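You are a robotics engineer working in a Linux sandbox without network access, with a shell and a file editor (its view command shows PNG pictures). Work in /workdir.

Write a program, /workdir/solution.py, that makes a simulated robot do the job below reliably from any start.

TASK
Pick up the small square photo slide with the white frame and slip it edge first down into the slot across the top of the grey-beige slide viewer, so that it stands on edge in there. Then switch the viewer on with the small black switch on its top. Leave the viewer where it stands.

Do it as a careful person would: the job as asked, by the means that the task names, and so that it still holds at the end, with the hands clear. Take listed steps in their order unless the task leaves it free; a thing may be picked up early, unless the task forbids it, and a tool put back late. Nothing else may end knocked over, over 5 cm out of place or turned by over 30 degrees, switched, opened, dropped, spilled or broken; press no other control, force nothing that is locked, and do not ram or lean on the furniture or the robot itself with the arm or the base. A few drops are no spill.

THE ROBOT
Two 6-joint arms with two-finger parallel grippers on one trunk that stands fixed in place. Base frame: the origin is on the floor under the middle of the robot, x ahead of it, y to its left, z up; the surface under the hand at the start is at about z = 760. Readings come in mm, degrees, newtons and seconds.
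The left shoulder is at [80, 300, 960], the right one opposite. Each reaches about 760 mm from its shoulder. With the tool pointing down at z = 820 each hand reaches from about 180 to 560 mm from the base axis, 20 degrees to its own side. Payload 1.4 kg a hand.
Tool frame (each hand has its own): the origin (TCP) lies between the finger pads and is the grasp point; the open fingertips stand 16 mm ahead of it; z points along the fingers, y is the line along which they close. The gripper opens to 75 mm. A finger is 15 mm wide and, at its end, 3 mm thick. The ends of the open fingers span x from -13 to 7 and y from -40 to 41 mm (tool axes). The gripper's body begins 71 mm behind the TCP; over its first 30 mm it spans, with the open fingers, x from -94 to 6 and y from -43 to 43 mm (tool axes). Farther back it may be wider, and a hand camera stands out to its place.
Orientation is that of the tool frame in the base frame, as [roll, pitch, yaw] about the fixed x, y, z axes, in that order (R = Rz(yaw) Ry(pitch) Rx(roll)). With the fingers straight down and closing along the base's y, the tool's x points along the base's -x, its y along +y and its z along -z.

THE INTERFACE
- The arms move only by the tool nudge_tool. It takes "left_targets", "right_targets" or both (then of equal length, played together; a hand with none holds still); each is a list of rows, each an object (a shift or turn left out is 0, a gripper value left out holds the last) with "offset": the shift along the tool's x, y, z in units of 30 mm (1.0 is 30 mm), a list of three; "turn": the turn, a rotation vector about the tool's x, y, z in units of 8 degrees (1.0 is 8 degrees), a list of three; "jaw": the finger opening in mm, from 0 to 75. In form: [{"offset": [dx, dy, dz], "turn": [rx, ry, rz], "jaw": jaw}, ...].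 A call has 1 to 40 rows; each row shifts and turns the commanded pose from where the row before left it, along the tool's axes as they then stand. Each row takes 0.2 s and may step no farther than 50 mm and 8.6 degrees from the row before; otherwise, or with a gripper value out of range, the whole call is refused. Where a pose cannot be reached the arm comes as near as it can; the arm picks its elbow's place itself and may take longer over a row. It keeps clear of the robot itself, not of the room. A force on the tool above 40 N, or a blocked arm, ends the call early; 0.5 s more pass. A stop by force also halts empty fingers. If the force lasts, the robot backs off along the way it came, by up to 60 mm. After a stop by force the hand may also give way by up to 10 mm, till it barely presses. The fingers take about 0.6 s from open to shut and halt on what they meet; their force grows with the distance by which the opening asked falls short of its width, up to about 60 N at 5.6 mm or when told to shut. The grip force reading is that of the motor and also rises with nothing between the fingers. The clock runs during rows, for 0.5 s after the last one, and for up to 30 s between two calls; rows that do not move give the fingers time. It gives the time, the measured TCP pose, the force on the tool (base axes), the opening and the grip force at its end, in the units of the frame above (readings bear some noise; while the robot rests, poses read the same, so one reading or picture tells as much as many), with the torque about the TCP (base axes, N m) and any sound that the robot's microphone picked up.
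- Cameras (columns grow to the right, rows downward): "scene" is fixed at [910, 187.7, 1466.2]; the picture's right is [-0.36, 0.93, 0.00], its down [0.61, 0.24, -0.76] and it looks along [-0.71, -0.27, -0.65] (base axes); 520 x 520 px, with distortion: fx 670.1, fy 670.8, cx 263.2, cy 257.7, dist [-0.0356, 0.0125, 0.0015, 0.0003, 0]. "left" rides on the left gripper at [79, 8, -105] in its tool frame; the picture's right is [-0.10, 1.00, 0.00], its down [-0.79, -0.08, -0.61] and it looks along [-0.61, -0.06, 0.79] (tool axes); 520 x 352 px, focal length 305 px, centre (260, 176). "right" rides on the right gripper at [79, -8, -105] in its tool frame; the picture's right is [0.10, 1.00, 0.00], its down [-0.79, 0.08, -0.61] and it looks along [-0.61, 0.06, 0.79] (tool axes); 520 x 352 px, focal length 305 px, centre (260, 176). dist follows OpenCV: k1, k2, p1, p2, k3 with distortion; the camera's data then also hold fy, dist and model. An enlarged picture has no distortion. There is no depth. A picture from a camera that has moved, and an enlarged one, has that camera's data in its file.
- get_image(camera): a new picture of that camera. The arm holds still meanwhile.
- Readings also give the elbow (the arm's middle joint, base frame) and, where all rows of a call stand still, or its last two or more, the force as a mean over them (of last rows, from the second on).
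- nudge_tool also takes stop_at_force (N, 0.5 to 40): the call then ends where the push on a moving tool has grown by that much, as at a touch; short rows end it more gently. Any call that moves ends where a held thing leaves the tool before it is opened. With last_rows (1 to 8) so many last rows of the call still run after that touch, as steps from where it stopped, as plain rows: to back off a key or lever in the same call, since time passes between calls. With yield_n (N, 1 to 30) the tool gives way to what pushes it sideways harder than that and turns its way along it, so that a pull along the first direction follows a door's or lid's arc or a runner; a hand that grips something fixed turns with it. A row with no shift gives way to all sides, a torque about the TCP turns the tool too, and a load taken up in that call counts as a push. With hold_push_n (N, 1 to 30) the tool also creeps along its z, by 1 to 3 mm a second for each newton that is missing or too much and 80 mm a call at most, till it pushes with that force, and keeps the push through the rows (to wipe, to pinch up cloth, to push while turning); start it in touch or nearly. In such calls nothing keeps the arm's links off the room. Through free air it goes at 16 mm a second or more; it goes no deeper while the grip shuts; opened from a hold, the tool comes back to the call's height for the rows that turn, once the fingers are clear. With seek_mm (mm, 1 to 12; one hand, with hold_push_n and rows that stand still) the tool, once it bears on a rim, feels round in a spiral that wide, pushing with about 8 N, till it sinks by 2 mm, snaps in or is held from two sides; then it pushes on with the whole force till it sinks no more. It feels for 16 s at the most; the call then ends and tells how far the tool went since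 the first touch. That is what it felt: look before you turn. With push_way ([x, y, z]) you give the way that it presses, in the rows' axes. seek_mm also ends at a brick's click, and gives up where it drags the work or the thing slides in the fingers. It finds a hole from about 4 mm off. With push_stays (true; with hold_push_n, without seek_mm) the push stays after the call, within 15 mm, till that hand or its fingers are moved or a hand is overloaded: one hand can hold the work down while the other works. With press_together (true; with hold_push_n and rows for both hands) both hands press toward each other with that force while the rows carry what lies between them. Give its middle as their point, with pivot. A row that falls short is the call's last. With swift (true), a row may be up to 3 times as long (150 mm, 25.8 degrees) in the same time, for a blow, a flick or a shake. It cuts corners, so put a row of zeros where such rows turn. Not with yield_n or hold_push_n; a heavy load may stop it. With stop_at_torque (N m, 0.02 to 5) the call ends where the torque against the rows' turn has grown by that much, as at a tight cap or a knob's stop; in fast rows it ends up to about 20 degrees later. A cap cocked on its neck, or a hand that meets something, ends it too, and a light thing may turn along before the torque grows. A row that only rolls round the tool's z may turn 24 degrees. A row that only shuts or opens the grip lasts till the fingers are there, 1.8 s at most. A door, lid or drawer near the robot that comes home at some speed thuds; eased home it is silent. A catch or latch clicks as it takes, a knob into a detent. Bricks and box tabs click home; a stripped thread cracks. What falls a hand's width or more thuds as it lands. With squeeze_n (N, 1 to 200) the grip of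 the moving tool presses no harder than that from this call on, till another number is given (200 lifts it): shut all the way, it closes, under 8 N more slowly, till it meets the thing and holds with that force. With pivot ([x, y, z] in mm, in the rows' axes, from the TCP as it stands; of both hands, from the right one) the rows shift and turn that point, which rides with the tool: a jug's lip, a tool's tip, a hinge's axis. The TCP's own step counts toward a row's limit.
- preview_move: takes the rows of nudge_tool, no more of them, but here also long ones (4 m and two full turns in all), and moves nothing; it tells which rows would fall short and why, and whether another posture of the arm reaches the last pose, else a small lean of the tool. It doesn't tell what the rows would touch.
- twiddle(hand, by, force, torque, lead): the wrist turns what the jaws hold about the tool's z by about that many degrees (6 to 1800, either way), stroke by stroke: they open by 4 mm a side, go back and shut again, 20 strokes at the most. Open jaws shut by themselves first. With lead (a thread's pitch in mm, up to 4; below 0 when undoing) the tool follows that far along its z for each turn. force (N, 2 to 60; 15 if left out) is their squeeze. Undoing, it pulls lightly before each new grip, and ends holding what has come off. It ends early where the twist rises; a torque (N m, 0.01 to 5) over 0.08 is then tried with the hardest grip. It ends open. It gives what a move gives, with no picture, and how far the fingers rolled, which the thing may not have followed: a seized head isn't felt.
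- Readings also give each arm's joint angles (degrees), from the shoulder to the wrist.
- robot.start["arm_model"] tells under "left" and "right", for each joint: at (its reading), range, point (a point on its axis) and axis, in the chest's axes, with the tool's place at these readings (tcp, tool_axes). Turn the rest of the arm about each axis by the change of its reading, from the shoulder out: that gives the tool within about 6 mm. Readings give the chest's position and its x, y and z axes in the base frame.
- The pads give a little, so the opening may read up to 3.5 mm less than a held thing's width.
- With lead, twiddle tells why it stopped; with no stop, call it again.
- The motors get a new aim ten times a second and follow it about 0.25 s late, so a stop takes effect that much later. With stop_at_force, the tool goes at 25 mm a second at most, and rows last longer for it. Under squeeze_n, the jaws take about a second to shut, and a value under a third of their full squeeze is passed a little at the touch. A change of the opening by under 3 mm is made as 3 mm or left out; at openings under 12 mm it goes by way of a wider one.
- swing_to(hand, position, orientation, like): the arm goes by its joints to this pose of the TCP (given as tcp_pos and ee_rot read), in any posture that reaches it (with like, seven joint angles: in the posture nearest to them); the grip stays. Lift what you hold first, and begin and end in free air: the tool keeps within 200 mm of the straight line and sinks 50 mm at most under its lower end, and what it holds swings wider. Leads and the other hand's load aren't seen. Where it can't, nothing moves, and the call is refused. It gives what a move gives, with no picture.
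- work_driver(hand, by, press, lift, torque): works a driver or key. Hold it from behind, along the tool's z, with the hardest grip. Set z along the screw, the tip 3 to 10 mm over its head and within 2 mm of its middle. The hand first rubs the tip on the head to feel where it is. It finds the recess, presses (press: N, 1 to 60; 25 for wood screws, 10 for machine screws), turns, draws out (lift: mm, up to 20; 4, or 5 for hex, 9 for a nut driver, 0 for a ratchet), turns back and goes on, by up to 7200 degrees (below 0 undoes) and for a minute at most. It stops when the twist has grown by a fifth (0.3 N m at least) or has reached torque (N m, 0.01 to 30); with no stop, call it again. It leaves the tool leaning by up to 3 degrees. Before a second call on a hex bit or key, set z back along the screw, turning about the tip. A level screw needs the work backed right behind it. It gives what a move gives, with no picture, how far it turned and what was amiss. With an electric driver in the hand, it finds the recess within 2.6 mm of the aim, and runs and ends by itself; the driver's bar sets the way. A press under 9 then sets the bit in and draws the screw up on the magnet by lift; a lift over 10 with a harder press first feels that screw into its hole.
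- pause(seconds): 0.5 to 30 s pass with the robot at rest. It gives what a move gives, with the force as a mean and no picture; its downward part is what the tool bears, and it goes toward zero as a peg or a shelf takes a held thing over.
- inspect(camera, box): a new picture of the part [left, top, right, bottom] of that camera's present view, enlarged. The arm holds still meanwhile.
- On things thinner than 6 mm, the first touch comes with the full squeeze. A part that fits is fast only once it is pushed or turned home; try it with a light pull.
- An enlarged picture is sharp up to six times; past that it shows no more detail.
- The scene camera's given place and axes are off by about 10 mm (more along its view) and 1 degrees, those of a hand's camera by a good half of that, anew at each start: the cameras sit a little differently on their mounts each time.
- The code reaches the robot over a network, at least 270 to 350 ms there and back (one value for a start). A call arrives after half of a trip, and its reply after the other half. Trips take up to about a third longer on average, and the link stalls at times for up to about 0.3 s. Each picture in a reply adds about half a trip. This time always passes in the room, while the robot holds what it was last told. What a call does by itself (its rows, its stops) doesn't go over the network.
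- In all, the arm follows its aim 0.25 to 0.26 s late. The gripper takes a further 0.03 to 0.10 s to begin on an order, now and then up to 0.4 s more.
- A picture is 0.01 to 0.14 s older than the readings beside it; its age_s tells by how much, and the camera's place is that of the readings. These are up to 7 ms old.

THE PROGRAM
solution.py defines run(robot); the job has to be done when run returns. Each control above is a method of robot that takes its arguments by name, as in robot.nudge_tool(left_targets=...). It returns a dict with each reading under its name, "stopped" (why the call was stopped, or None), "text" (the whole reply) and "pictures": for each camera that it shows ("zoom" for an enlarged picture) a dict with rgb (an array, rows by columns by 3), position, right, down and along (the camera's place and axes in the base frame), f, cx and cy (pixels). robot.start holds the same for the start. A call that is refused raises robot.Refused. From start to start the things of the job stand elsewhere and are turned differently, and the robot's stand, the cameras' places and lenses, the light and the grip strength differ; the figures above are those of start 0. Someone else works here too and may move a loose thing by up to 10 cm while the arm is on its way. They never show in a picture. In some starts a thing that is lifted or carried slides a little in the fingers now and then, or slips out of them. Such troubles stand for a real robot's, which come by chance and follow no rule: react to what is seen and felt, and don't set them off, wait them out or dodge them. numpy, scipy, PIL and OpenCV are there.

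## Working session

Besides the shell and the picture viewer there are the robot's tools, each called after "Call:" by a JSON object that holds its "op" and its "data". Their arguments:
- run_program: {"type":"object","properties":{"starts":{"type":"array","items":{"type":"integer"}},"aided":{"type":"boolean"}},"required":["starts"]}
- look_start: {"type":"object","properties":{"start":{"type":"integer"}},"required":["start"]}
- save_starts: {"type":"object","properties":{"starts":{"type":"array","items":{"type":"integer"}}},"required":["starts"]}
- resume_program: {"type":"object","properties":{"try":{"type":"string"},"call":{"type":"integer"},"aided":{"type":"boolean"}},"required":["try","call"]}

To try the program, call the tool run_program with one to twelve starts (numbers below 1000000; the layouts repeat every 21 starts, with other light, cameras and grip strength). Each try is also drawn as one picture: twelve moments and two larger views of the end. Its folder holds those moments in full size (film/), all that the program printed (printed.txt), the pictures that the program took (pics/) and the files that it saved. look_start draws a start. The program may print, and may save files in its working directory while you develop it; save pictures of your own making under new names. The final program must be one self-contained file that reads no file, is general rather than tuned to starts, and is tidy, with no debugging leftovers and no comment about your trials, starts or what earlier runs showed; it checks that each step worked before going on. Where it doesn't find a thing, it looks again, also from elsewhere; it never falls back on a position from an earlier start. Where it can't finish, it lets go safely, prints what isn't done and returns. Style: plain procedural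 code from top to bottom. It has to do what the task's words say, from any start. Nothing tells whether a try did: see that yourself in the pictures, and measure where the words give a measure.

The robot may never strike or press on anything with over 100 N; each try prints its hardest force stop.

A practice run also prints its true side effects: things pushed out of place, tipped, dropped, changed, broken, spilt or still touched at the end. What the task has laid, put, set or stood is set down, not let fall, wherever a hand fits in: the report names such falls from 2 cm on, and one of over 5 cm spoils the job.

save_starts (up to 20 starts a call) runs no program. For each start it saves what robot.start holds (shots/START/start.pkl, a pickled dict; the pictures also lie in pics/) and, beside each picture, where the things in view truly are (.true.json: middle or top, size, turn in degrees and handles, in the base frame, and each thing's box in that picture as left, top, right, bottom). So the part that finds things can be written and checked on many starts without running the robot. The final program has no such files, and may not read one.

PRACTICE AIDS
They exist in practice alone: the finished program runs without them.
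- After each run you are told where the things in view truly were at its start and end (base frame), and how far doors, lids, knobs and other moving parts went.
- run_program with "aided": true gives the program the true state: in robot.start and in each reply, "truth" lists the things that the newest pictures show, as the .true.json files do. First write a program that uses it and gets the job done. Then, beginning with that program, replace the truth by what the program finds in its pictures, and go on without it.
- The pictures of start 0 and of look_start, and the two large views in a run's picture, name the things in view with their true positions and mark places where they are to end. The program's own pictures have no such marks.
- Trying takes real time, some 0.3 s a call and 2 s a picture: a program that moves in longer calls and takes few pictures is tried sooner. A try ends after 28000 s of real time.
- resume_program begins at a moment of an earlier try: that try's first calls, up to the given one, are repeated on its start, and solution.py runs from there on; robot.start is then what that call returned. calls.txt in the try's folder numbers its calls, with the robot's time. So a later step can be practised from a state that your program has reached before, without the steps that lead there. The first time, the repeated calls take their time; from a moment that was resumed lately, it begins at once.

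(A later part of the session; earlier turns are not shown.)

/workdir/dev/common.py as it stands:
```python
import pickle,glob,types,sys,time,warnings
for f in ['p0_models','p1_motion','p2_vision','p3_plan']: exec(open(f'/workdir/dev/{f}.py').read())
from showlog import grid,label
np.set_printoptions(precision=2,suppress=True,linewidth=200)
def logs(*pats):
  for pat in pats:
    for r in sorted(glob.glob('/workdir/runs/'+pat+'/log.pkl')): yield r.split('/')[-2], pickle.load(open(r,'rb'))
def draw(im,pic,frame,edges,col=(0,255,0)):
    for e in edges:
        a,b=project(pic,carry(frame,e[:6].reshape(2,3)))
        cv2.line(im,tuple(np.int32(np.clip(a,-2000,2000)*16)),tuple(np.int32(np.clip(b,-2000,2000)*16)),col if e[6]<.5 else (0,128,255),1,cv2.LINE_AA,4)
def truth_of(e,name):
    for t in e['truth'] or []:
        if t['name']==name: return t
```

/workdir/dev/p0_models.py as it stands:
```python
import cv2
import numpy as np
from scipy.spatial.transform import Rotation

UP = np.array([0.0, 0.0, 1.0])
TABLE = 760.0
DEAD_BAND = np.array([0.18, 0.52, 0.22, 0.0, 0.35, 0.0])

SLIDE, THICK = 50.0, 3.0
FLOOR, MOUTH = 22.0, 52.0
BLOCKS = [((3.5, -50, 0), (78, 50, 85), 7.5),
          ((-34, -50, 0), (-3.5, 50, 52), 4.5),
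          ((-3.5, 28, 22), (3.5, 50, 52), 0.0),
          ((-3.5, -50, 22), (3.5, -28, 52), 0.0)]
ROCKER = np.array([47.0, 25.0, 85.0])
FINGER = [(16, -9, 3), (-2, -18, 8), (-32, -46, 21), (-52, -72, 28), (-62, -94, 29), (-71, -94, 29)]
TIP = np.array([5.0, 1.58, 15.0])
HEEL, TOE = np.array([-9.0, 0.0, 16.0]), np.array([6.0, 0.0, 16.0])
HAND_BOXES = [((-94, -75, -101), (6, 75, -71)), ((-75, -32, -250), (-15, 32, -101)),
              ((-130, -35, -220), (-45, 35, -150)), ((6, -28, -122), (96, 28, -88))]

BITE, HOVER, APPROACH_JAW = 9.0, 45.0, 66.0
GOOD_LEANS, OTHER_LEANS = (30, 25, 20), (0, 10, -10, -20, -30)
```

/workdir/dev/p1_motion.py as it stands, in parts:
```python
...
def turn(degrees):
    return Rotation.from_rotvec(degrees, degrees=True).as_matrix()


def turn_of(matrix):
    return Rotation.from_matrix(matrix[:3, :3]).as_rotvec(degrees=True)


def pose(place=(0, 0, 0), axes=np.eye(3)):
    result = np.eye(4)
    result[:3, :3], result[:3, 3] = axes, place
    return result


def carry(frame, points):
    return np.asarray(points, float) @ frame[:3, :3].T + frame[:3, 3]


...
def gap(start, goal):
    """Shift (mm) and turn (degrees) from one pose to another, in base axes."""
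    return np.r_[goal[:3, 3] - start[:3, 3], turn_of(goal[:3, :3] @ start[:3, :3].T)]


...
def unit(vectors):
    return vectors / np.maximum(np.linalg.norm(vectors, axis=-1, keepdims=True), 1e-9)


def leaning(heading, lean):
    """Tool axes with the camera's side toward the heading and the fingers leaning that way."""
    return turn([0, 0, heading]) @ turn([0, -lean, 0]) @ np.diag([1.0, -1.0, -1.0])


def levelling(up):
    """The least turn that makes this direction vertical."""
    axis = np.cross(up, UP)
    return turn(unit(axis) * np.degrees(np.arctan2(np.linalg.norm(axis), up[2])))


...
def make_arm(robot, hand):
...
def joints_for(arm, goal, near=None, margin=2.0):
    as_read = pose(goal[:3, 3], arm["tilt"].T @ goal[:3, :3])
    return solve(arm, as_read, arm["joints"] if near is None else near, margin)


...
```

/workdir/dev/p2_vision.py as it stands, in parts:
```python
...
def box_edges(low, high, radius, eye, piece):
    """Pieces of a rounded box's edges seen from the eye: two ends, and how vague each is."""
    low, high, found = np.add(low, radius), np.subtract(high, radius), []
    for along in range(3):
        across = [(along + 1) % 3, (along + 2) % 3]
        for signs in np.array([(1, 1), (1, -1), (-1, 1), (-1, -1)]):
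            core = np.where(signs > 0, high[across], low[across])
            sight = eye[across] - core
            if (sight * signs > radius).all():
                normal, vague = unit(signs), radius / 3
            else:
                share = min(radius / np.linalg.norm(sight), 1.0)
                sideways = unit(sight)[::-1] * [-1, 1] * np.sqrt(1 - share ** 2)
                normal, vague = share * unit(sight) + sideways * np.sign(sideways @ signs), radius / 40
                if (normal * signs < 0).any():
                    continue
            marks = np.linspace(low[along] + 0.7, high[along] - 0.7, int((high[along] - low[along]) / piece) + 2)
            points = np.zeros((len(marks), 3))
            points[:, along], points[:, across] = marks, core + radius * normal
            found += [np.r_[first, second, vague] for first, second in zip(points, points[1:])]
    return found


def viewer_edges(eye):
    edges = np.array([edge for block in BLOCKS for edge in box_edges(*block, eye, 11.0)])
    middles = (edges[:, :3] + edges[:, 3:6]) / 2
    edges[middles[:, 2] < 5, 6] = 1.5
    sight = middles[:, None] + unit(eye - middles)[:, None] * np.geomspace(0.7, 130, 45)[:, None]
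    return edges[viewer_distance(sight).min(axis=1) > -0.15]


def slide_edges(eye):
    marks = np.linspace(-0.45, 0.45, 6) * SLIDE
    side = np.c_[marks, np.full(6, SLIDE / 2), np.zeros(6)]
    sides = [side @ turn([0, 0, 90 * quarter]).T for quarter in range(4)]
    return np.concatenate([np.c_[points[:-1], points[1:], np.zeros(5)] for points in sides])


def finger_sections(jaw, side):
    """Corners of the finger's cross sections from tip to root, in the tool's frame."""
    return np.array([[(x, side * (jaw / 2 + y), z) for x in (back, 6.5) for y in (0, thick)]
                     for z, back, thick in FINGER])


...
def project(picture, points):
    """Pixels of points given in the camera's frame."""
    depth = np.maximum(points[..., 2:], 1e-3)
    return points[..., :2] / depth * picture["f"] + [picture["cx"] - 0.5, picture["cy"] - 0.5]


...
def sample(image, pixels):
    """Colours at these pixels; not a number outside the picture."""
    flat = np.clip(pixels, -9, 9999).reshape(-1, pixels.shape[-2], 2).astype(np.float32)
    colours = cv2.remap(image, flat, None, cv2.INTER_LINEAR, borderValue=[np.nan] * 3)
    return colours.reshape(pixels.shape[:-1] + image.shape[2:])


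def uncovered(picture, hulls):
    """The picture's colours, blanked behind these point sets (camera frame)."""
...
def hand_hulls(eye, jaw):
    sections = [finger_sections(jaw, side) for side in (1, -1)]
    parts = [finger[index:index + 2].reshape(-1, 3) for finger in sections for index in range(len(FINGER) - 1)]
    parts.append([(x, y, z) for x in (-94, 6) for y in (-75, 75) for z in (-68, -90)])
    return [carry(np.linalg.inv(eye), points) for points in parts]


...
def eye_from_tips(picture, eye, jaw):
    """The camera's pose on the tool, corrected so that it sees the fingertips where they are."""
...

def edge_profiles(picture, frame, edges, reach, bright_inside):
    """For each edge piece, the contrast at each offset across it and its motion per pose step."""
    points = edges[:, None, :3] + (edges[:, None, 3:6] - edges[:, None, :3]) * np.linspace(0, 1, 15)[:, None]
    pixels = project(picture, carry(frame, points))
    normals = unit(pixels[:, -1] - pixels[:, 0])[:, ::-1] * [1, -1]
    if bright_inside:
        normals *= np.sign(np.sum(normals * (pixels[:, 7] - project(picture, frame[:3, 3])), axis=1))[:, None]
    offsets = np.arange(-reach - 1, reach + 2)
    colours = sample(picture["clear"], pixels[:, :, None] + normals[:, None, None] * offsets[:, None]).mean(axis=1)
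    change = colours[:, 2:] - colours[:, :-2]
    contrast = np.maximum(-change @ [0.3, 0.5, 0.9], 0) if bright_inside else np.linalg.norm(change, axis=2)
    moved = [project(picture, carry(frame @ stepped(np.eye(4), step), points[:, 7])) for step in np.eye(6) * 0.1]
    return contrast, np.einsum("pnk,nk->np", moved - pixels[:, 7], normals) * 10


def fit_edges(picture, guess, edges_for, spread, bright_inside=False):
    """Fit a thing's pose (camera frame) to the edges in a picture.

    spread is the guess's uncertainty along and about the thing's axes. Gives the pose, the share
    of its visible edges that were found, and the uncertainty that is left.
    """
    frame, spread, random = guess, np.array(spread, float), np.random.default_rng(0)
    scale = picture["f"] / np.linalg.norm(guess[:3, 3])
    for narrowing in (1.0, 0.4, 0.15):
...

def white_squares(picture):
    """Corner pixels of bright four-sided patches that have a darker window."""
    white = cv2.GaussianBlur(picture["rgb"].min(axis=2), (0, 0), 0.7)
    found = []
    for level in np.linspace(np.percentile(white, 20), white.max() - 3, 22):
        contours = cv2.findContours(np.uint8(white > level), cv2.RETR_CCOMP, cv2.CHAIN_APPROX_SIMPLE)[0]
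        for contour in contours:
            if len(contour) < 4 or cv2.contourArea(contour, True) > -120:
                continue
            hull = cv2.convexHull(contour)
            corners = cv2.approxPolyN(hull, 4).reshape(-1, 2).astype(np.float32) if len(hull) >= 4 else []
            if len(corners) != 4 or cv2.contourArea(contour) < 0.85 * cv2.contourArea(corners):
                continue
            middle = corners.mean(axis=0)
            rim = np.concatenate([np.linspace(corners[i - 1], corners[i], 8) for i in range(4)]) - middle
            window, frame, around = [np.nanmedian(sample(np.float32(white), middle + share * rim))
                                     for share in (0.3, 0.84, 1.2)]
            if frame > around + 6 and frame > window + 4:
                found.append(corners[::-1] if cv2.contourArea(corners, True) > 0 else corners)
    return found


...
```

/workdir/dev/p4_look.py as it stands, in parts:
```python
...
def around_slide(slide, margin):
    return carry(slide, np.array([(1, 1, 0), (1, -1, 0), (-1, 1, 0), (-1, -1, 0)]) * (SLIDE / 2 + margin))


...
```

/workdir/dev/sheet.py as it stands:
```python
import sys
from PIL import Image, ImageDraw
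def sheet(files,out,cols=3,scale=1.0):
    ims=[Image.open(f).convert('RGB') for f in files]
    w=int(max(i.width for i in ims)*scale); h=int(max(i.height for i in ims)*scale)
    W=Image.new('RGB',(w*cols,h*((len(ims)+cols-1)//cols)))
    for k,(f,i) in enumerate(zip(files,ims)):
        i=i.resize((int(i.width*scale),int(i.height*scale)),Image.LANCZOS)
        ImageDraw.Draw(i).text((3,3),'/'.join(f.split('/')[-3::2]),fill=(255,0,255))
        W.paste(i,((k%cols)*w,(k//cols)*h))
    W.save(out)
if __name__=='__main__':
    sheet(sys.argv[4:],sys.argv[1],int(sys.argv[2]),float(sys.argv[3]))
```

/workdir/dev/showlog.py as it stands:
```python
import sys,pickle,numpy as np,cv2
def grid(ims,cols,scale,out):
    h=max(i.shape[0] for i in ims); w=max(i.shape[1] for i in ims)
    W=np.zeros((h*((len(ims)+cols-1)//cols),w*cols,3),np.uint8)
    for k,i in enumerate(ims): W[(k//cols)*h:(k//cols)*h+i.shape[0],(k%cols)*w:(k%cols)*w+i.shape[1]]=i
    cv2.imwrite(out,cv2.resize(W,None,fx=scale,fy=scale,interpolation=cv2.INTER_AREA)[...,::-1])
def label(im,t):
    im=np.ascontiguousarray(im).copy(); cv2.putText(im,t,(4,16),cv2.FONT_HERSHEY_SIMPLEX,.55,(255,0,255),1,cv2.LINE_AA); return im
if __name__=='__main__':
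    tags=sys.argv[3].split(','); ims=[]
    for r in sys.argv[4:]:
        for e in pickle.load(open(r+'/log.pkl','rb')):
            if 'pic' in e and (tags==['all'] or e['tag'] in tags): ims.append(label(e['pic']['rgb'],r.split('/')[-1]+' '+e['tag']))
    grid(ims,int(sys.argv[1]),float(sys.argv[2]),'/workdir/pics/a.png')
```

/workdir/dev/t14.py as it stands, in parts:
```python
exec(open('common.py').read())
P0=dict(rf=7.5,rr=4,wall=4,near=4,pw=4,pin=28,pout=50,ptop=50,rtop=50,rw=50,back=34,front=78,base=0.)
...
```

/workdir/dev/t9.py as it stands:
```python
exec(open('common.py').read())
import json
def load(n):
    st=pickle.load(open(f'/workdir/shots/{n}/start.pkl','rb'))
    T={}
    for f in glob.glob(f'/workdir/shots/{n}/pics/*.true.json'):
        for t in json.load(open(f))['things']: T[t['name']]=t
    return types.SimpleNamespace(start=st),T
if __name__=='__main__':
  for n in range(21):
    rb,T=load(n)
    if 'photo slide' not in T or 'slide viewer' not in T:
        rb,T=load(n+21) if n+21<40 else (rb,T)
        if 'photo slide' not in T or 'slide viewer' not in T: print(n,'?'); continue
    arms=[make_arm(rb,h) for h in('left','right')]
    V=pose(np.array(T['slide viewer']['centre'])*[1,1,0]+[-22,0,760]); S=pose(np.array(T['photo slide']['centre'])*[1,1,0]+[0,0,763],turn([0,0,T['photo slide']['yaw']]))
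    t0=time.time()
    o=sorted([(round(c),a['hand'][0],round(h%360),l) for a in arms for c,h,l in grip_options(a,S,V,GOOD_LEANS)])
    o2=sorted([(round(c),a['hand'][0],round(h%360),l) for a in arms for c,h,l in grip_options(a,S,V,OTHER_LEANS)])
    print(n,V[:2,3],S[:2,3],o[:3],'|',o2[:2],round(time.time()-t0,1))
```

```bash
cd /workdir/dev; python3 - <<'EOF'
s=open('p0_models.py').read()
s=s.replace('''BLOCKS = [((3.5, -50, 0), (78, 50, 85), 7.5),
          ((-34, -50, 0), (-3.5, 50, 52), 4.5),
          ((-3.5, 28, 22), (3.5, 50, 52), 0.0),
          ((-3.5, -50, 22), (3.5, -28, 52), 0.0)]''','''BLOCKS = [((3.5, -50, 0), (78.5, 50, 85.5), 7.5),
          ((-33.5, -50, 0), (-3.5, 50, MOUTH), 3.5),
          ((-3.5, 28, FLOOR), (3.5, 50, MOUTH), 0.0),
          ((-3.5, -50, FLOOR), (3.5, -28, MOUTH), 0.0)]''').replace('FLOOR, MOUTH = 22.0, 52.0','FLOOR, MOUTH = 22.0, 50.0')
open('p0_models.py','w').write(s)
s=open('common.py').read()
s=s.replace("'p3_plan']","'p3_plan','p4_look']")
open('common.py','w').write(s)
EOF
cat > t15.py <<'EOF'
exec(open('common.py').read())
ims=[]
for name,L in logs(*sys.argv[1:]):
    print(name); prev=None; held=None
    for k,e in enumerate(L):
        if e['tag']=='approach' or e['tag']=='held':
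            F=e['fits'][-1][0]; S0=e['eye']@F; 
        if e['tag'] in('insert',) and e['fits']:
            F,fn,share,d=e['fits'][-1]; pic=e['pic']
            if fn=='slide_edges':
                if held is None: held=S0=S=e['eye']@F; S0=[x for x in L if x['tag']=='held'][0]; S0=S0['eye']@S0['fits'][-1][0]
                S=e['eye']@F; continue
            cam=e['read']@e['eye']
            pic['clear']=uncovered(pic,hand_hulls(e['eye'],e['jaw'])+[carry(np.linalg.inv(e['eye']),around_slide(S,1))])
            if prev is None:
                F,share,d=fit_edges(pic,F,viewer_edges,[3,3,3,2,2,2]); R0=(cam@F)[:3,:3]
            else: F,share,d=fit_edges(pic,np.linalg.inv(cam)@pose(prev[:3,3],R0),viewer_edges,[3,3,3,.6,.4,1])
            prev=cam@F
            rel=np.linalg.inv(e['eye']@F)@S0
            s,v=truth_of(e,'photo slide'),truth_of(e,'slide viewer')
            tr=np.array(s['centre'])-np.array(v['centre'])*[1,1,0]+[22.5,0,-760]
            print(k,round(share,2),'err',rel[:3,3]-tr,'tilt',s['tilt'],'est',round(90+np.degrees(rel[0,0])*1,1),'rot',turn_of(prev[:3,:3]),'sd',d)
            o=pic['rgb'].copy(); draw(o,pic,F,viewer_edges(np.linalg.inv(F)[:3,3])); ims.append(label(o,name))
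grid(ims,4,.9,'../pics/a.png')
EOF
python3 t15.py '016*'
```

```text
016_start18
7 0.85 err [-2.89 -0.26  0.1 ] tilt 65 est 67.8 rot [-2.78 -1.04  2.74] sd [0.22 0.15 0.11 0.19 0.3  0.22]
9 0.9 err [-1.99 -0.48  0.53] tilt 88 est 89.1 rot [-3.28 -1.87  1.54] sd [0.2  0.05 0.05 0.07 0.11 0.15]
11 0.87 err [-1.16  0.36  0.83] tilt 86 est 87.8 rot [-3.41 -1.92  1.79] sd [0.25 0.07 0.06 0.09 0.14 0.23]
13 0.89 err [-1.1   0.49  0.64] tilt 84 est 86.4 rot [-3.37 -1.77  2.28] sd [0.18 0.08 0.05 0.08 0.15 0.22]
15 0.79 err [-1.51  0.15  0.7 ] tilt 84 est 86.5 rot [-3.4  -1.55  1.79] sd [0.21 0.08 0.06 0.09 0.25 0.24]
17 0.75 err [-1.08  0.45  0.64] tilt 85 est 85.4 rot [-3.28 -1.93  2.35] sd [0.21 0.08 0.04 0.08 0.2  0.28]
19 0.75 err [-2.65 -0.1  -0.23] tilt 85 est 82.7 rot [-3.31 -1.74  2.71] sd [0.21 0.1  0.05 0.09 0.21 0.28]
016_start4
7 0.84 err [-0.89  0.36  0.12] tilt 71 est 70.3 rot [ 1.97  0.03 -0.53] sd [0.33 0.11 0.1  0.16 0.26 0.21]
9 0.89 err [-1.36 -0.17  0.74] tilt 92 est 90.0 rot [ 2.38 -0.09 -0.14] sd [0.28 0.07 0.06 0.07 0.12 0.23]
11 0.95 err [-1.12  0.31  0.22] tilt 88 est 86.9 rot [ 2.31  0.08 -0.4 ] sd [0.23 0.07 0.05 0.08 0.13 0.22]
13 0.92 err [-0.81  0.61  0.14] tilt 86 est 84.9 rot [2.11 0.08 0.17] sd [0.2  0.07 0.05 0.09 0.17 0.24]
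15 0.8 err [0.08 0.51 0.01] tilt 86 est 84.1 rot [ 2.06 -0.4  -0.26] sd [0.18 0.09 0.06 0.09 0.22 0.27]
17 0.7 err [-0.75  0.18  0.68] tilt 85 est 83.5 rot [ 1.74 -0.34  0.84] sd [0.19 0.07 0.05 0.08 0.21 0.26]
19 0.75 err [0.1  0.32 0.95] tilt 85 est 83.2 rot [ 1.79 -0.56  1.39] sd [0.18 0.08 0.04 0.07 0.17 0.29]
```

View /workdir/pics/a.png

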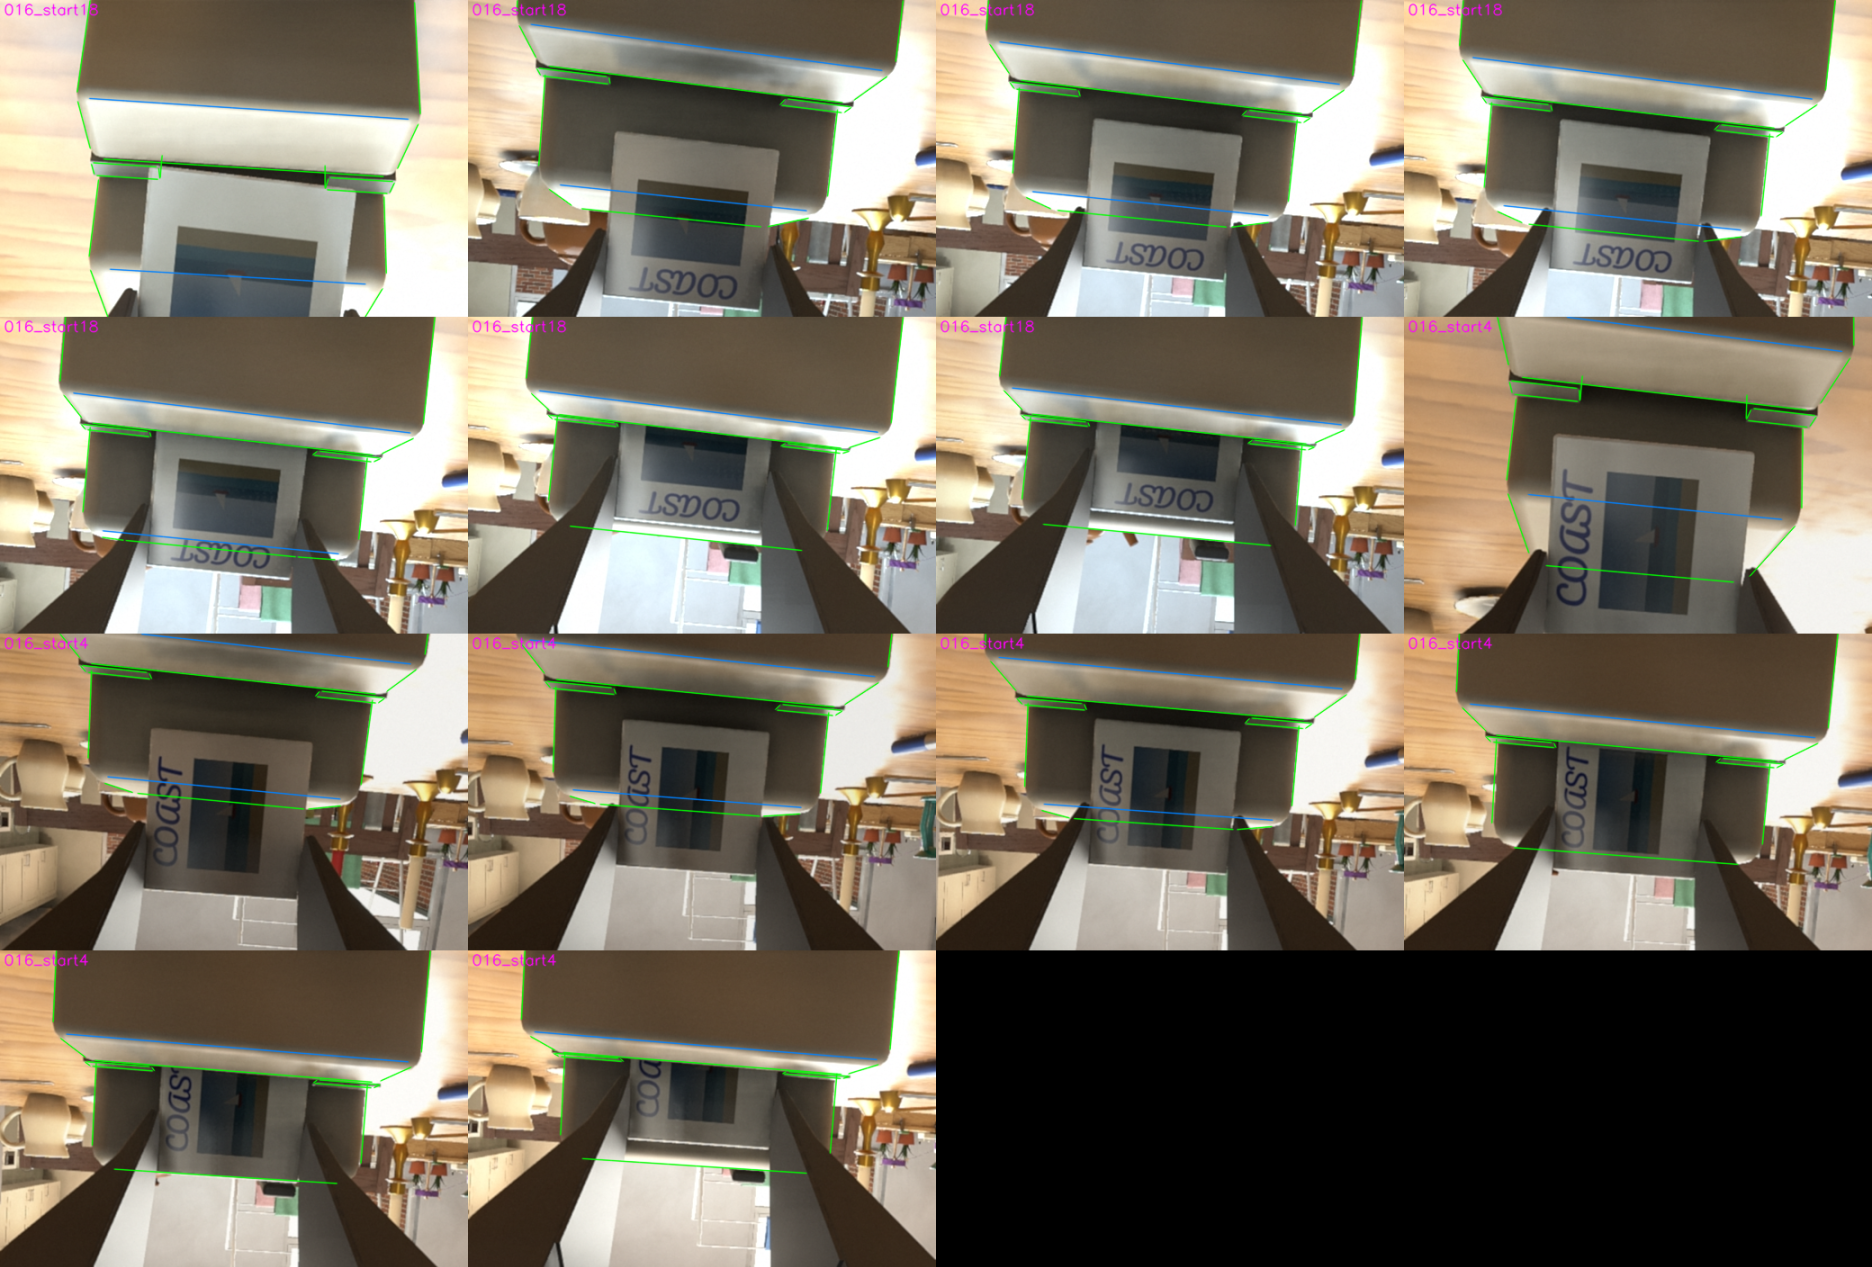

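```bash
cd /workdir/dev; cat > t16.py <<'EOF'
exec(open('common.py').read())
ims=[]
for name,L in logs('016*'):
    e=[e for e in L if e['tag']=='approach'][-1]; F=e['fits'][-1][0]
    g=np.linspace(-28,28,561); P=np.stack([*np.meshgrid(g,g),np.zeros((561,561))],-1)
    R=sample(e['pic']['rgb'].astype(np.float32),project(e['pic'],carry(F,P))); R=np.nan_to_num(R); ims.append(np.uint8(R))
    for ax in (0,1):
        pr=(R[200:360].mean(0) if ax==0 else R[:,200:360].mean(1))[:,0]; d=np.gradient(pr)
        pk=[i for i in range(2,559) if abs(d[i])>3 and abs(d[i])==np.abs(d[max(i-8,0):i+9]).max()]
        print(name,ax,[(round(g[i],1).item(),round(d[i].item())) for i in pk])
grid(ims,2,.7,'../pics/b.png')
EOF
python3 t16.py; ls ../runs/006_start2/pics/*.png; cd ..; python3 dev/sheet.py pics/a.png 4 0.8 $(ls runs/006_start2/pics/*.png | tail -n +4 | head -16)
```

```text
016_start18 0 [(-25.0, 20), (-11.6, -22), (-7.3, -9), (-0.5, 11), (11.5, 36), (15.0, -19), (22.3, 19), (25.0, -20)]
016_start18 1 [(-25.0, 17), (-17.0, -29), (17.1, 37), (25.0, -28)]
016_start4 0 [(-25.0, 20), (-17.2, -28), (17.1, 23), (25.0, -12)]
016_start4 1 [(-25.1, 18), (-22.3, -17), (-15.0, 17), (-11.5, -29), (0.5, -7), (7.3, 6), (11.6, 17), (25.0, -19)]
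../runs/006_start2/pics/000_left.png
../runs/006_start2/pics/000_right.png
../runs/006_start2/pics/000_scene.png
../runs/006_start2/pics/003_zoom.png
../runs/006_start2/pics/004_zoom.png
../runs/006_start2/pics/005_zoom.png
../runs/006_start2/pics/007_zoom.png
../runs/006_start2/pics/008_zoom.png
../runs/006_start2/pics/012_zoom.png
../runs/006_start2/pics/013_zoom.png
../runs/006_start2/pics/014_zoom.png
../runs/006_start2/pics/015_zoom.png
../runs/006_start2/pics/016_zoom.png
../runs/006_start2/pics/020_zoom.png
../runs/006_start2/pics/021_zoom.png
../runs/006_start2/pics/022_zoom.png
../runs/006_start2/pics/023_zoom.png
../runs/006_start2/pics/024_zoom.png
../runs/006_start2/pics/026_zoom.png
../runs/006_start2/pics/027_zoom.png
../runs/006_start2/pics/028_zoom.png
../runs/006_start2/pics/030_zoom.png
../runs/006_start2/pics/031_zoom.png
../runs/006_start2/pics/036_zoom.png
../runs/006_start2/pics/037_zoom.png
../runs/006_start2/pics/038_zoom.png
../runs/006_start2/pics/039_zoom.png
../runs/006_start2/pics/040_zoom.png
../runs/006_start2/pics/042_zoom.png
../runs/006_start2/pics/043_zoom.png
../runs/006_start2/pics/044_zoom.png
../runs/006_start2/pics/046_zoom.png
../runs/006_start2/pics/047_zoom.png
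../runs/006_start2/pics/048_scene.png
```

View /workdir/pics/a.png

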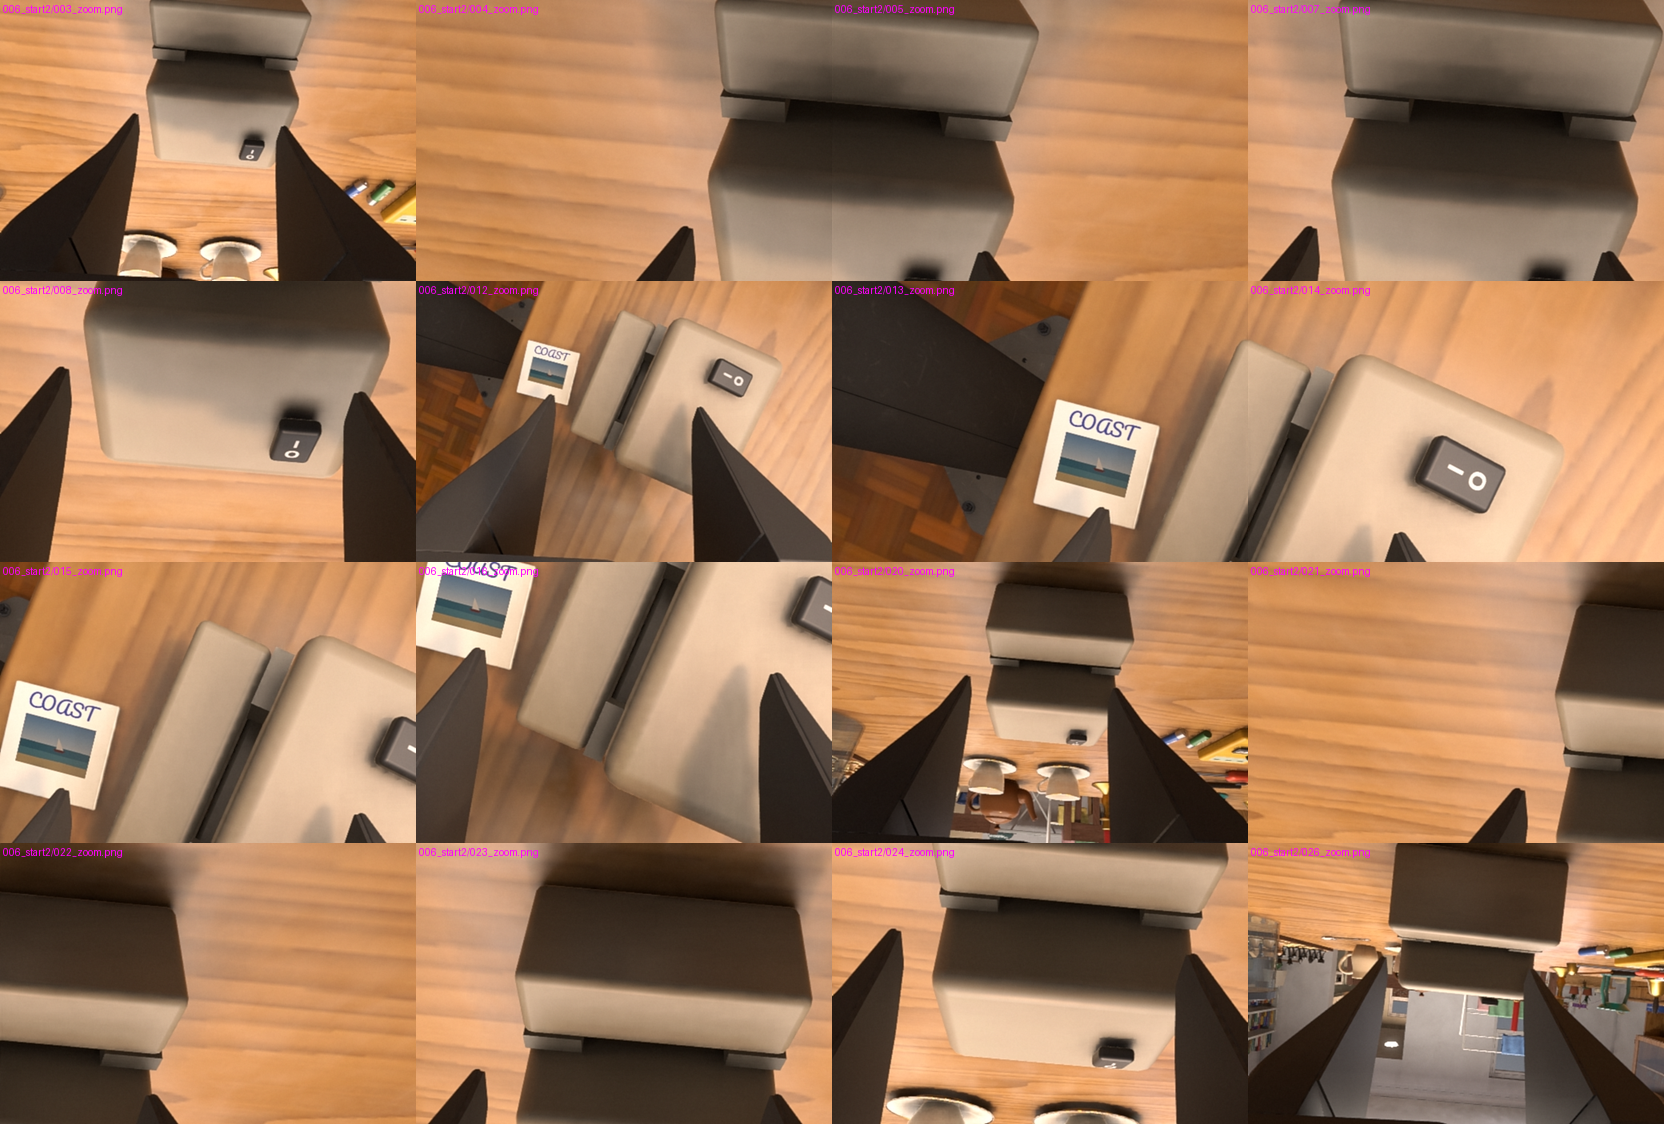

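```bash
cd /workdir/dev; python3 - <<'EOF'
s=open('p2_vision.py').read()
# per-edge polarity
s=s.replace('''    """Pieces of a rounded box's edges seen from the eye: two ends, and how vague each is."""''','''    """Pieces of a rounded box's edges, seen from the eye.

    A piece is its two ends, how vague it is (mm), and 1 if its left side is known to be the brighter.
    """''')
s=s.replace("np.r_[first, second, vague] for","np.r_[first, second, vague, 0] for")
a=s.index('def slide_edges'); b=s.index('def finger_sections')
s=s[:a]+'''def rectangle_edges(length, width, height, polarity):
    corners = np.array([(1, 1), (-1, 1), (-1, -1), (1, -1), (1, 1)]) * (length / 2, width / 2)
    marks = np.linspace(0.05, 0.95, 6)[:, None]
    sides = [first + marks * (second - first) for first, second in zip(corners, corners[1:])]
    return np.array([np.r_[first, height, second, height, 0, polarity]
                     for side in sides for first, second in zip(side, side[1:])])


'''+s[b:]
s=s.replace("def edge_profiles(picture, frame, edges, reach, bright_inside):","def edge_profiles(picture, frame, edges, reach):")
s=s.replace('''    if bright_inside:
        normals *= np.sign(np.sum(normals * (pixels[:, 7] - project(picture, frame[:3, 3])), axis=1))[:, None]
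''','')
s=s.replace('''    contrast = np.maximum(-change @ [0.3, 0.5, 0.9], 0) if bright_inside else np.linalg.norm(change, axis=2)
''','''    polarity = edges[:, 7:]
    contrast = np.where(polarity, np.maximum(change @ [0.3, 0.5, 0.9] * polarity, 0), np.linalg.norm(change, axis=2))
''')
s=s.replace("edges_for, spread, bright_inside=False)","edges_for, spread)").replace("reach, bright_inside)","reach)")
a=s.index('def white_squares')
s=s[:a]+'''def viewer_guesses(picture, camera):
    """The poses on the table (camera frame) where the viewer's outline best meets the picture's edges."""
    shade = cv2.GaussianBlur(np.log(picture["clear"].mean(axis=2) + 20), (0, 0), 2.0)
    slopes = np.dstack(np.gradient(shade)[::-1])
    edges = viewer_edges(np.array([-150.0, 0.0, 250.0]))
    edges = edges[np.linalg.norm(edges[:, :3] - edges[:, 3:6], axis=1) > 8][::2]
    places = np.mgrid[330:660:6, -210:250:6, TABLE:TABLE + 1].reshape(3, -1).T
    found = []
    for heading in range(-36, 37, 12):
        ends = edges[:, :6].reshape(-1, 2, 3) @ turn([0, 0, heading]).T + places[:, None, None]
        pixels = project(picture, carry(np.linalg.inv(camera), ends))
        along, slope = unit(pixels[:, :, 1] - pixels[:, :, 0]), sample(slopes, pixels.mean(axis=2))
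        across = np.abs(np.sum(slope[..., ::-1] * along * [1, -1], axis=2)) - np.abs(np.sum(slope * along, axis=2))
        score = np.nan_to_num(across / (np.abs(across) + 0.02), nan=0.05).mean(axis=1)
        found += [(score[index], pose(places[index], turn([0, 0, heading]))) for index in np.argsort(-score)[:30]]
    guesses = []
    for _, guess in sorted(found, key=lambda entry: -entry[0]):
        if all(np.linalg.norm(gap(guess, other)) > 20 for other in guesses):
            guesses.append(guess)
    return [np.linalg.inv(camera) @ guess for guess in guesses[:5]]


'''+s[a:]
a=s.index('            middle = corners.mean(axis=0)'); b=s.index('    return found\n\n\ndef square_poses')
s=s[:a]+'''            if all(np.abs(corners.mean(axis=0) - other.mean(axis=0)).max() > 2 for other in found):
                found.append(corners[::-1] if cv2.contourArea(corners, True) > 0 else corners)
'''+s[b:]
s=s.replace('"""Corner pixels of bright four-sided patches that have a darker window."""','"""Corner pixels of bright four-sided patches."""')
open('p2_vision.py','w').write(s)
EOF
cat > t17.py <<'EOF'
exec(open('common.py').read())
ims=[]
for name,L in logs('008*','011*'):
    eye={e['hand']:eye_from_tips(e['pic'],e['eye'],e['jaw']) for e in L if e['tag']=='tips'}
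    tr=truth_of(L[0],'slide viewer')
    if tr is None: continue
    V=pose(np.array(tr['centre'])*[1,1,0]+[-22.5,0,760])
    for k,e in enumerate(L):
        if e['tag'] in('survey','v25','v45'):
            pic=e['pic']; cam=e['read']@eye['right']; t0=time.time()
            pic['clear']=uncovered(pic,hand_hulls(eye['right'],e['jaw']))
            G=viewer_guesses(pic,cam); t1=time.time()
            fits=[fit_edges(pic,g,viewer_edges,[8,6,8,3,3,5]) for g in G]
            out=[]
            for F,share,sd in fits:
                W=cam@F; E=levelling(W[:3,2]); p=e['read'][:3,3]+E@(W[:3,3]-e['read'][:3,3])
                out.append('%.2f/%d'%(share,np.linalg.norm(p-V[:3,3])))
            F,share,sd=max(fits,key=lambda f:f[1]); W=cam@F
            print(name,e['tag'].ljust(6),out,turn_of(W),round(t1-t0,1),sd[3:5])
EOF
python3 t17.py
```

```text
008_start18 survey ['0.92/18', '0.58/22', '0.92/17', '0.92/20', '0.53/32'] [-2.98 -1.18  3.22] 0.5 [0.53 0.27]
008_start18 survey ['0.85/11', '0.61/52', '0.55/50', '0.58/59', '0.81/8'] [-0.86 -2.06  4.43] 0.5 [0.46 0.36]
008_start18 v25    ['0.87/7', '0.51/119', '0.88/7', '0.66/162', '0.67/69'] [-1.45 -2.54  4.79] 0.5 [0.28 0.16]
008_start18 v45    ['0.51/150', '0.66/149', '0.56/157', '0.65/160', '0.56/219'] [-4.    7.84 -2.46] 0.4 [0.18 0.23]
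008_start24 survey ['0.82/7', '0.81/12', '0.48/24', '0.48/55', '0.54/41'] [-0.15  0.29  2.06] 0.4 [0.32 0.18]
008_start24 survey ['0.89/5', '0.57/41', '0.57/45', '0.59/74', '0.55/70'] [ 0.53 -0.5   2.64] 0.4 [0.34 0.25]
008_start24 v25    ['0.90/5', '0.55/178', '0.61/75', '0.47/83', '0.50/193'] [0.27 0.2  3.11] 0.4 [0.23 0.15]
008_start24 v45    ['0.84/5', '0.71/139', '0.52/219', '0.53/202', '0.57/146'] [-0.75  0.32  2.24] 0.4 [0.19 0.15]
011_start0 survey ['0.74/8', '0.67/9', '0.38/63', '0.36/98', '0.47/21'] [ 1.85 -5.05 -0.72] 0.5 [0.72 0.6 ]
011_start0 survey ['0.84/15', '0.84/16', '0.45/115', '0.44/212', '0.39/61'] [ 3.4  -3.43 -0.51] 0.5 [0.23 0.28]
011_start0 v25    ['0.92/23', '0.66/140', '0.67/139', '0.54/101', '0.66/140'] [ 4.61 -3.65 -1.12] 0.5 [0.23 0.14]
011_start0 v45    ['0.61/167', '0.68/156', '0.50/170', '0.53/185', '0.45/195'] [ 4.53  4.04 -9.16] 0.5 [0.16 0.26]
011_start13 survey ['0.83/6', '0.54/35', '0.82/5', '0.82/6', '0.39/53'] [ 0.51 -0.26 -2.45] 0.5 [0.33 0.19]
011_start13 survey ['0.86/3', '0.72/29', '0.58/42', '0.52/76', '0.56/80'] [ 1.83 -0.73 -1.52] 0.4 [0.34 0.26]
011_start13 v25    ['0.91/4', '0.51/79', '0.52/157', '0.42/72', '0.51/72'] [ 2.63 -0.13 -0.95] 0.5 [0.24 0.15]
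011_start13 v45    ['0.86/4', '0.63/133', '0.59/270', '0.60/293', '0.53/146'] [ 3.25  0.11 -0.14] 0.5 [0.19 0.15]
011_start16 survey ['0.29/118', '0.42/66', '0.30/63', '0.43/44', '0.46/93'] [-1.72  3.14  0.27] 0.6 [0.6  0.43]
011_start16 survey ['0.87/4', '0.43/91', '0.79/25', '0.54/67', '0.59/26'] [ 0.6  -1.08 -0.56] 0.5 [0.41 0.35]
011_start16 v25    ['0.88/6', '0.64/159', '0.50/70', '0.62/157', '0.40/25'] [ 0.73 -1.79 -2.3 ] 0.5 [0.25 0.16]
011_start16 v45    ['0.75/136', '0.50/326', '0.62/163', '0.73/158', '0.51/323'] [ 1.66  9.57 -6.41] 0.4 [0.18 0.21]
011_start2 survey ['0.71/18', '0.82/8', '0.48/33', '0.49/21', '0.57/52'] [ 1.2  -1.72  2.02] 0.4 [0.4  0.39]
011_start2 survey ['0.89/9', '0.69/31', '0.53/79', '0.60/44', '0.55/76'] [ 2.29 -1.03  2.06] 0.4 [0.32 0.23]
011_start2 v25    ['0.97/11', '0.65/142', '0.67/142', '0.54/205', '0.56/213'] [ 1.6  -1.38  2.03] 0.4 [0.22 0.14]
011_start2 v45    ['0.41/223', '0.68/131', '0.75/148', '0.67/148', '0.53/162'] [ 1.52 10.92  1.74] 0.4 [0.14 0.17]
011_start22 survey ['0.82/8', '0.34/127', '0.40/52', '0.48/85', '0.77/8'] [ 0.42 -1.05 -3.24] 0.5 [0.88 0.44]
011_start22 survey ['0.81/2', '0.49/30', '0.55/51', '0.58/38', '0.53/95'] [ 0.16 -0.24 -3.66] 0.4 [0.36 0.24]
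011_start22 v25    ['0.85/4', '0.49/72', '0.57/150', '0.54/34', '0.38/57'] [ 1.71 -0.6  -2.58] 0.4 [0.25 0.17]
011_start22 v45    ['0.79/131', '0.65/274', '0.73/133', '0.79/131', '0.76/162'] [ 1.68 11.65 -8.52] 0.4 [0.14 0.21]
011_start23 survey ['0.80/9', '0.81/9', '0.36/24', '0.40/34', '0.46/83'] [ 0.42 -1.71  0.82] 0.4 [0.31 0.18]
011_start23 survey ['0.92/7', '0.59/43', '0.62/30', '0.62/70', '0.52/9'] [ 2.13 -0.32  1.68] 0.4 [0.37 0.29]
011_start23 v25    ['0.90/10', '0.52/83', '0.90/10', '0.60/204', '0.54/78'] [ 2.11 -0.97  2.4 ] 0.5 [0.26 0.16]
011_start23 v45    ['0.68/136', '0.57/244', '0.58/164', '0.66/165', '0.69/148'] [ 2.75 17.54 14.84] 0.5 [0.12 0.46]
011_start7 survey ['0.54/94', '0.57/107', '0.61/90', '0.44/95', '0.54/100'] [2.98 1.95 1.15] 0.6 [0.63 0.48]
011_start7 survey ['0.85/3', '0.57/91', '0.84/3', '0.84/3', '0.84/3'] [-1.24  1.35 -2.6 ] 0.4 [0.35 0.25]
011_start7 v25    ['0.92/4', '0.56/33', '0.92/4', '0.63/74', '0.48/40'] [ 0.04  1.38 -2.  ] 0.5 [0.27 0.16]
011_start7 v45    ['0.57/226', '0.91/4', '0.54/220', '0.58/142', '0.62/279'] [ 0.55  1.28 -1.39] 0.5 [0.15 0.14]
011_start8 survey ['0.80/8', '0.79/8', '0.46/35', '0.66/62', '0.59/97'] [-0.45  0.27 -3.62] 0.4 [0.36 0.22]
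011_start8 survey ['0.85/2', '0.57/40', '0.64/24', '0.45/76', '0.40/48'] [ 0.98 -0.29 -2.33] 0.4 [0.32 0.23]
011_start8 v25    ['0.87/2', '0.53/206', '0.60/211', '0.44/74', '0.58/195'] [ 1.72  0.07 -2.37] 0.4 [0.25 0.17]
011_start8 v45    ['0.82/3', '0.72/130', '0.64/137', '0.58/259', '0.41/228'] [ 3.2   0.05 -0.13] 0.4 [0.22 0.16]
```

```bash
cd /workdir/dev; cat > t18.py <<'EOF'
exec(open('t9.py').read().split("if __name__")[0])
rb,T=load(0); arms=[make_arm(rb,h) for h in('left','right')]
def marg(a,G):
    q=joints_for(a,G,a['home'],margin=0.)
    return -1 if q is None else int(np.minimum(q-a['range'][:,0],a['range'][:,1]-q).min())
for a in arms:
  print(a['hand'])
  for sx,sy in ((421,-30),(421,70),(471,20),(521,-30),(521,70),(600,20),(340,20)):
    V=pose([sx,sy,760]); out=[]
    for lean in (0,-10,-20,-30,-40,-50):
        R=leaning(180,lean); out.append('%d:%d/%d'%(lean,*[marg(a,pose(carry(V,[38,25,93+h])-R@TOE,R)) for h in (0,30)]))
    ins=[marg(a,pose(carry(V,[-15,0,z]),leaning(180,l))) for l,z in ((-40,150),(-63,110),(-63,65),(-68,65),(-75,65))]
    v25=[marg(a,pose(carry(V,[-70,0,150]),leaning(180,l))) for l in (-15,-25)]
    print('  ',sx,sy,' '.join(out),'| ins',ins,'v25',v25)
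a=arms[1]
for x,y,z,l in [(330,15,930,-5),(330,-150,930,-5),(380,-75,915,-3),(380,-235,915,-3),(270,-40,930,0),(430,-150,900,-5),(330,130,930,-10),(420,60,930,-15),(300,-380,930,0),(330,15,930,-10),(380,-75,920,-8),(440,-160,920,-12)]:
    print((x,y,z,l),marg(a,pose([x,y,z],leaning(180,l))))
EOF
python3 t18.py
```

```text
left
   421 -30 0:-1/-1 -10:11/-1 -20:32/25 -30:48/42 -40:61/58 -50:54/54 | ins [53, 39, 39, 36, 31] v25 [26, 36]
   421 70 0:10/2 -10:28/22 -20:44/38 -30:60/53 -40:63/67 -50:52/55 | ins [63, 38, 36, 33, 22] v25 [36, 46]
   471 20 0:-1/-1 -10:-1/-1 -20:31/24 -30:50/44 -40:66/61 -50:60/60 | ins [59, 47, 47, 45, 33] v25 [27, 40]
   521 -30 0:-1/-1 -10:-1/-1 -20:-1/-1 -30:25/-1 -40:54/48 -50:59/59 | ins [48, 48, 48, 45, 42] v25 [6, 28]
   521 70 0:-1/-1 -10:-1/-1 -20:25/14 -30:48/42 -40:67/62 -50:67/67 | ins [61, 56, 55, 44, 29] v25 [27, 42]
   600 20 0:-1/-1 -10:-1/-1 -20:-1/-1 -30:-1/-1 -40:27/-1 -50:59/55 | ins [43, 57, 57, 55, 44] v25 [-1, 20]
   340 20 0:21/15 -10:34/28 -20:46/40 -30:58/52 -40:57/60 -50:48/51 | ins [55, 34, 34, 30, 24] v25 [34, 41]
right
   421 -30 0:-1/-1 -10:14/4 -20:34/27 -30:50/44 -40:62/59 -50:54/54 | ins [61, 44, 44, 40, 30] v25 [32, 43]
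   421 70 0:-1/-1 -10:-1/-1 -20:-1/-1 -30:29/19 -40:47/41 -50:49/49 | ins [47, 37, 37, 34, 29] v25 [19, 30]
   471 20 0:-1/-1 -10:-1/-1 -20:-1/-1 -30:33/24 -40:53/47 -50:54/54 | ins [53, 44, 44, 41, 38] v25 [22, 35]
   521 -30 0:-1/-1 -10:-1/-1 -20:-1/-1 -30:32/-1 -40:56/50 -50:60/60 | ins [57, 52, 52, 50, 35] v25 [22, 38]
   521 70 0:-1/-1 -10:-1/-1 -20:-1/-1 -30:-1/-1 -40:-1/-1 -50:40/33 | ins [38, 45, 45, 42, 39] v25 [-1, 16]
   600 20 0:-1/-1 -10:-1/-1 -20:-1/-1 -30:-1/-1 -40:-1/-1 -50:-1/-1 | ins [-1, 53, 53, 51, 49] v25 [-1, -1]
   340 20 0:5/-1 -10:22/15 -20:35/29 -30:47/41 -40:56/53 -50:47/47 | ins [52, 32, 32, 28, 22] v25 [30, 37]
(330, 15, 930, -5) 14
(330, -150, 930, -5) 26
(380, -75, 915, -3) 19
(380, -235, 915, -3) 26
(270, -40, 930, 0) 20
(430, -150, 900, -5) 24
(330, 130, 930, -10) -1
(420, 60, 930, -15) -1
(300, -380, 930, 0) 23
(330, 15, 930, -10) 19
(380, -75, 920, -8) 24
(440, -160, 920, -12) 29
```

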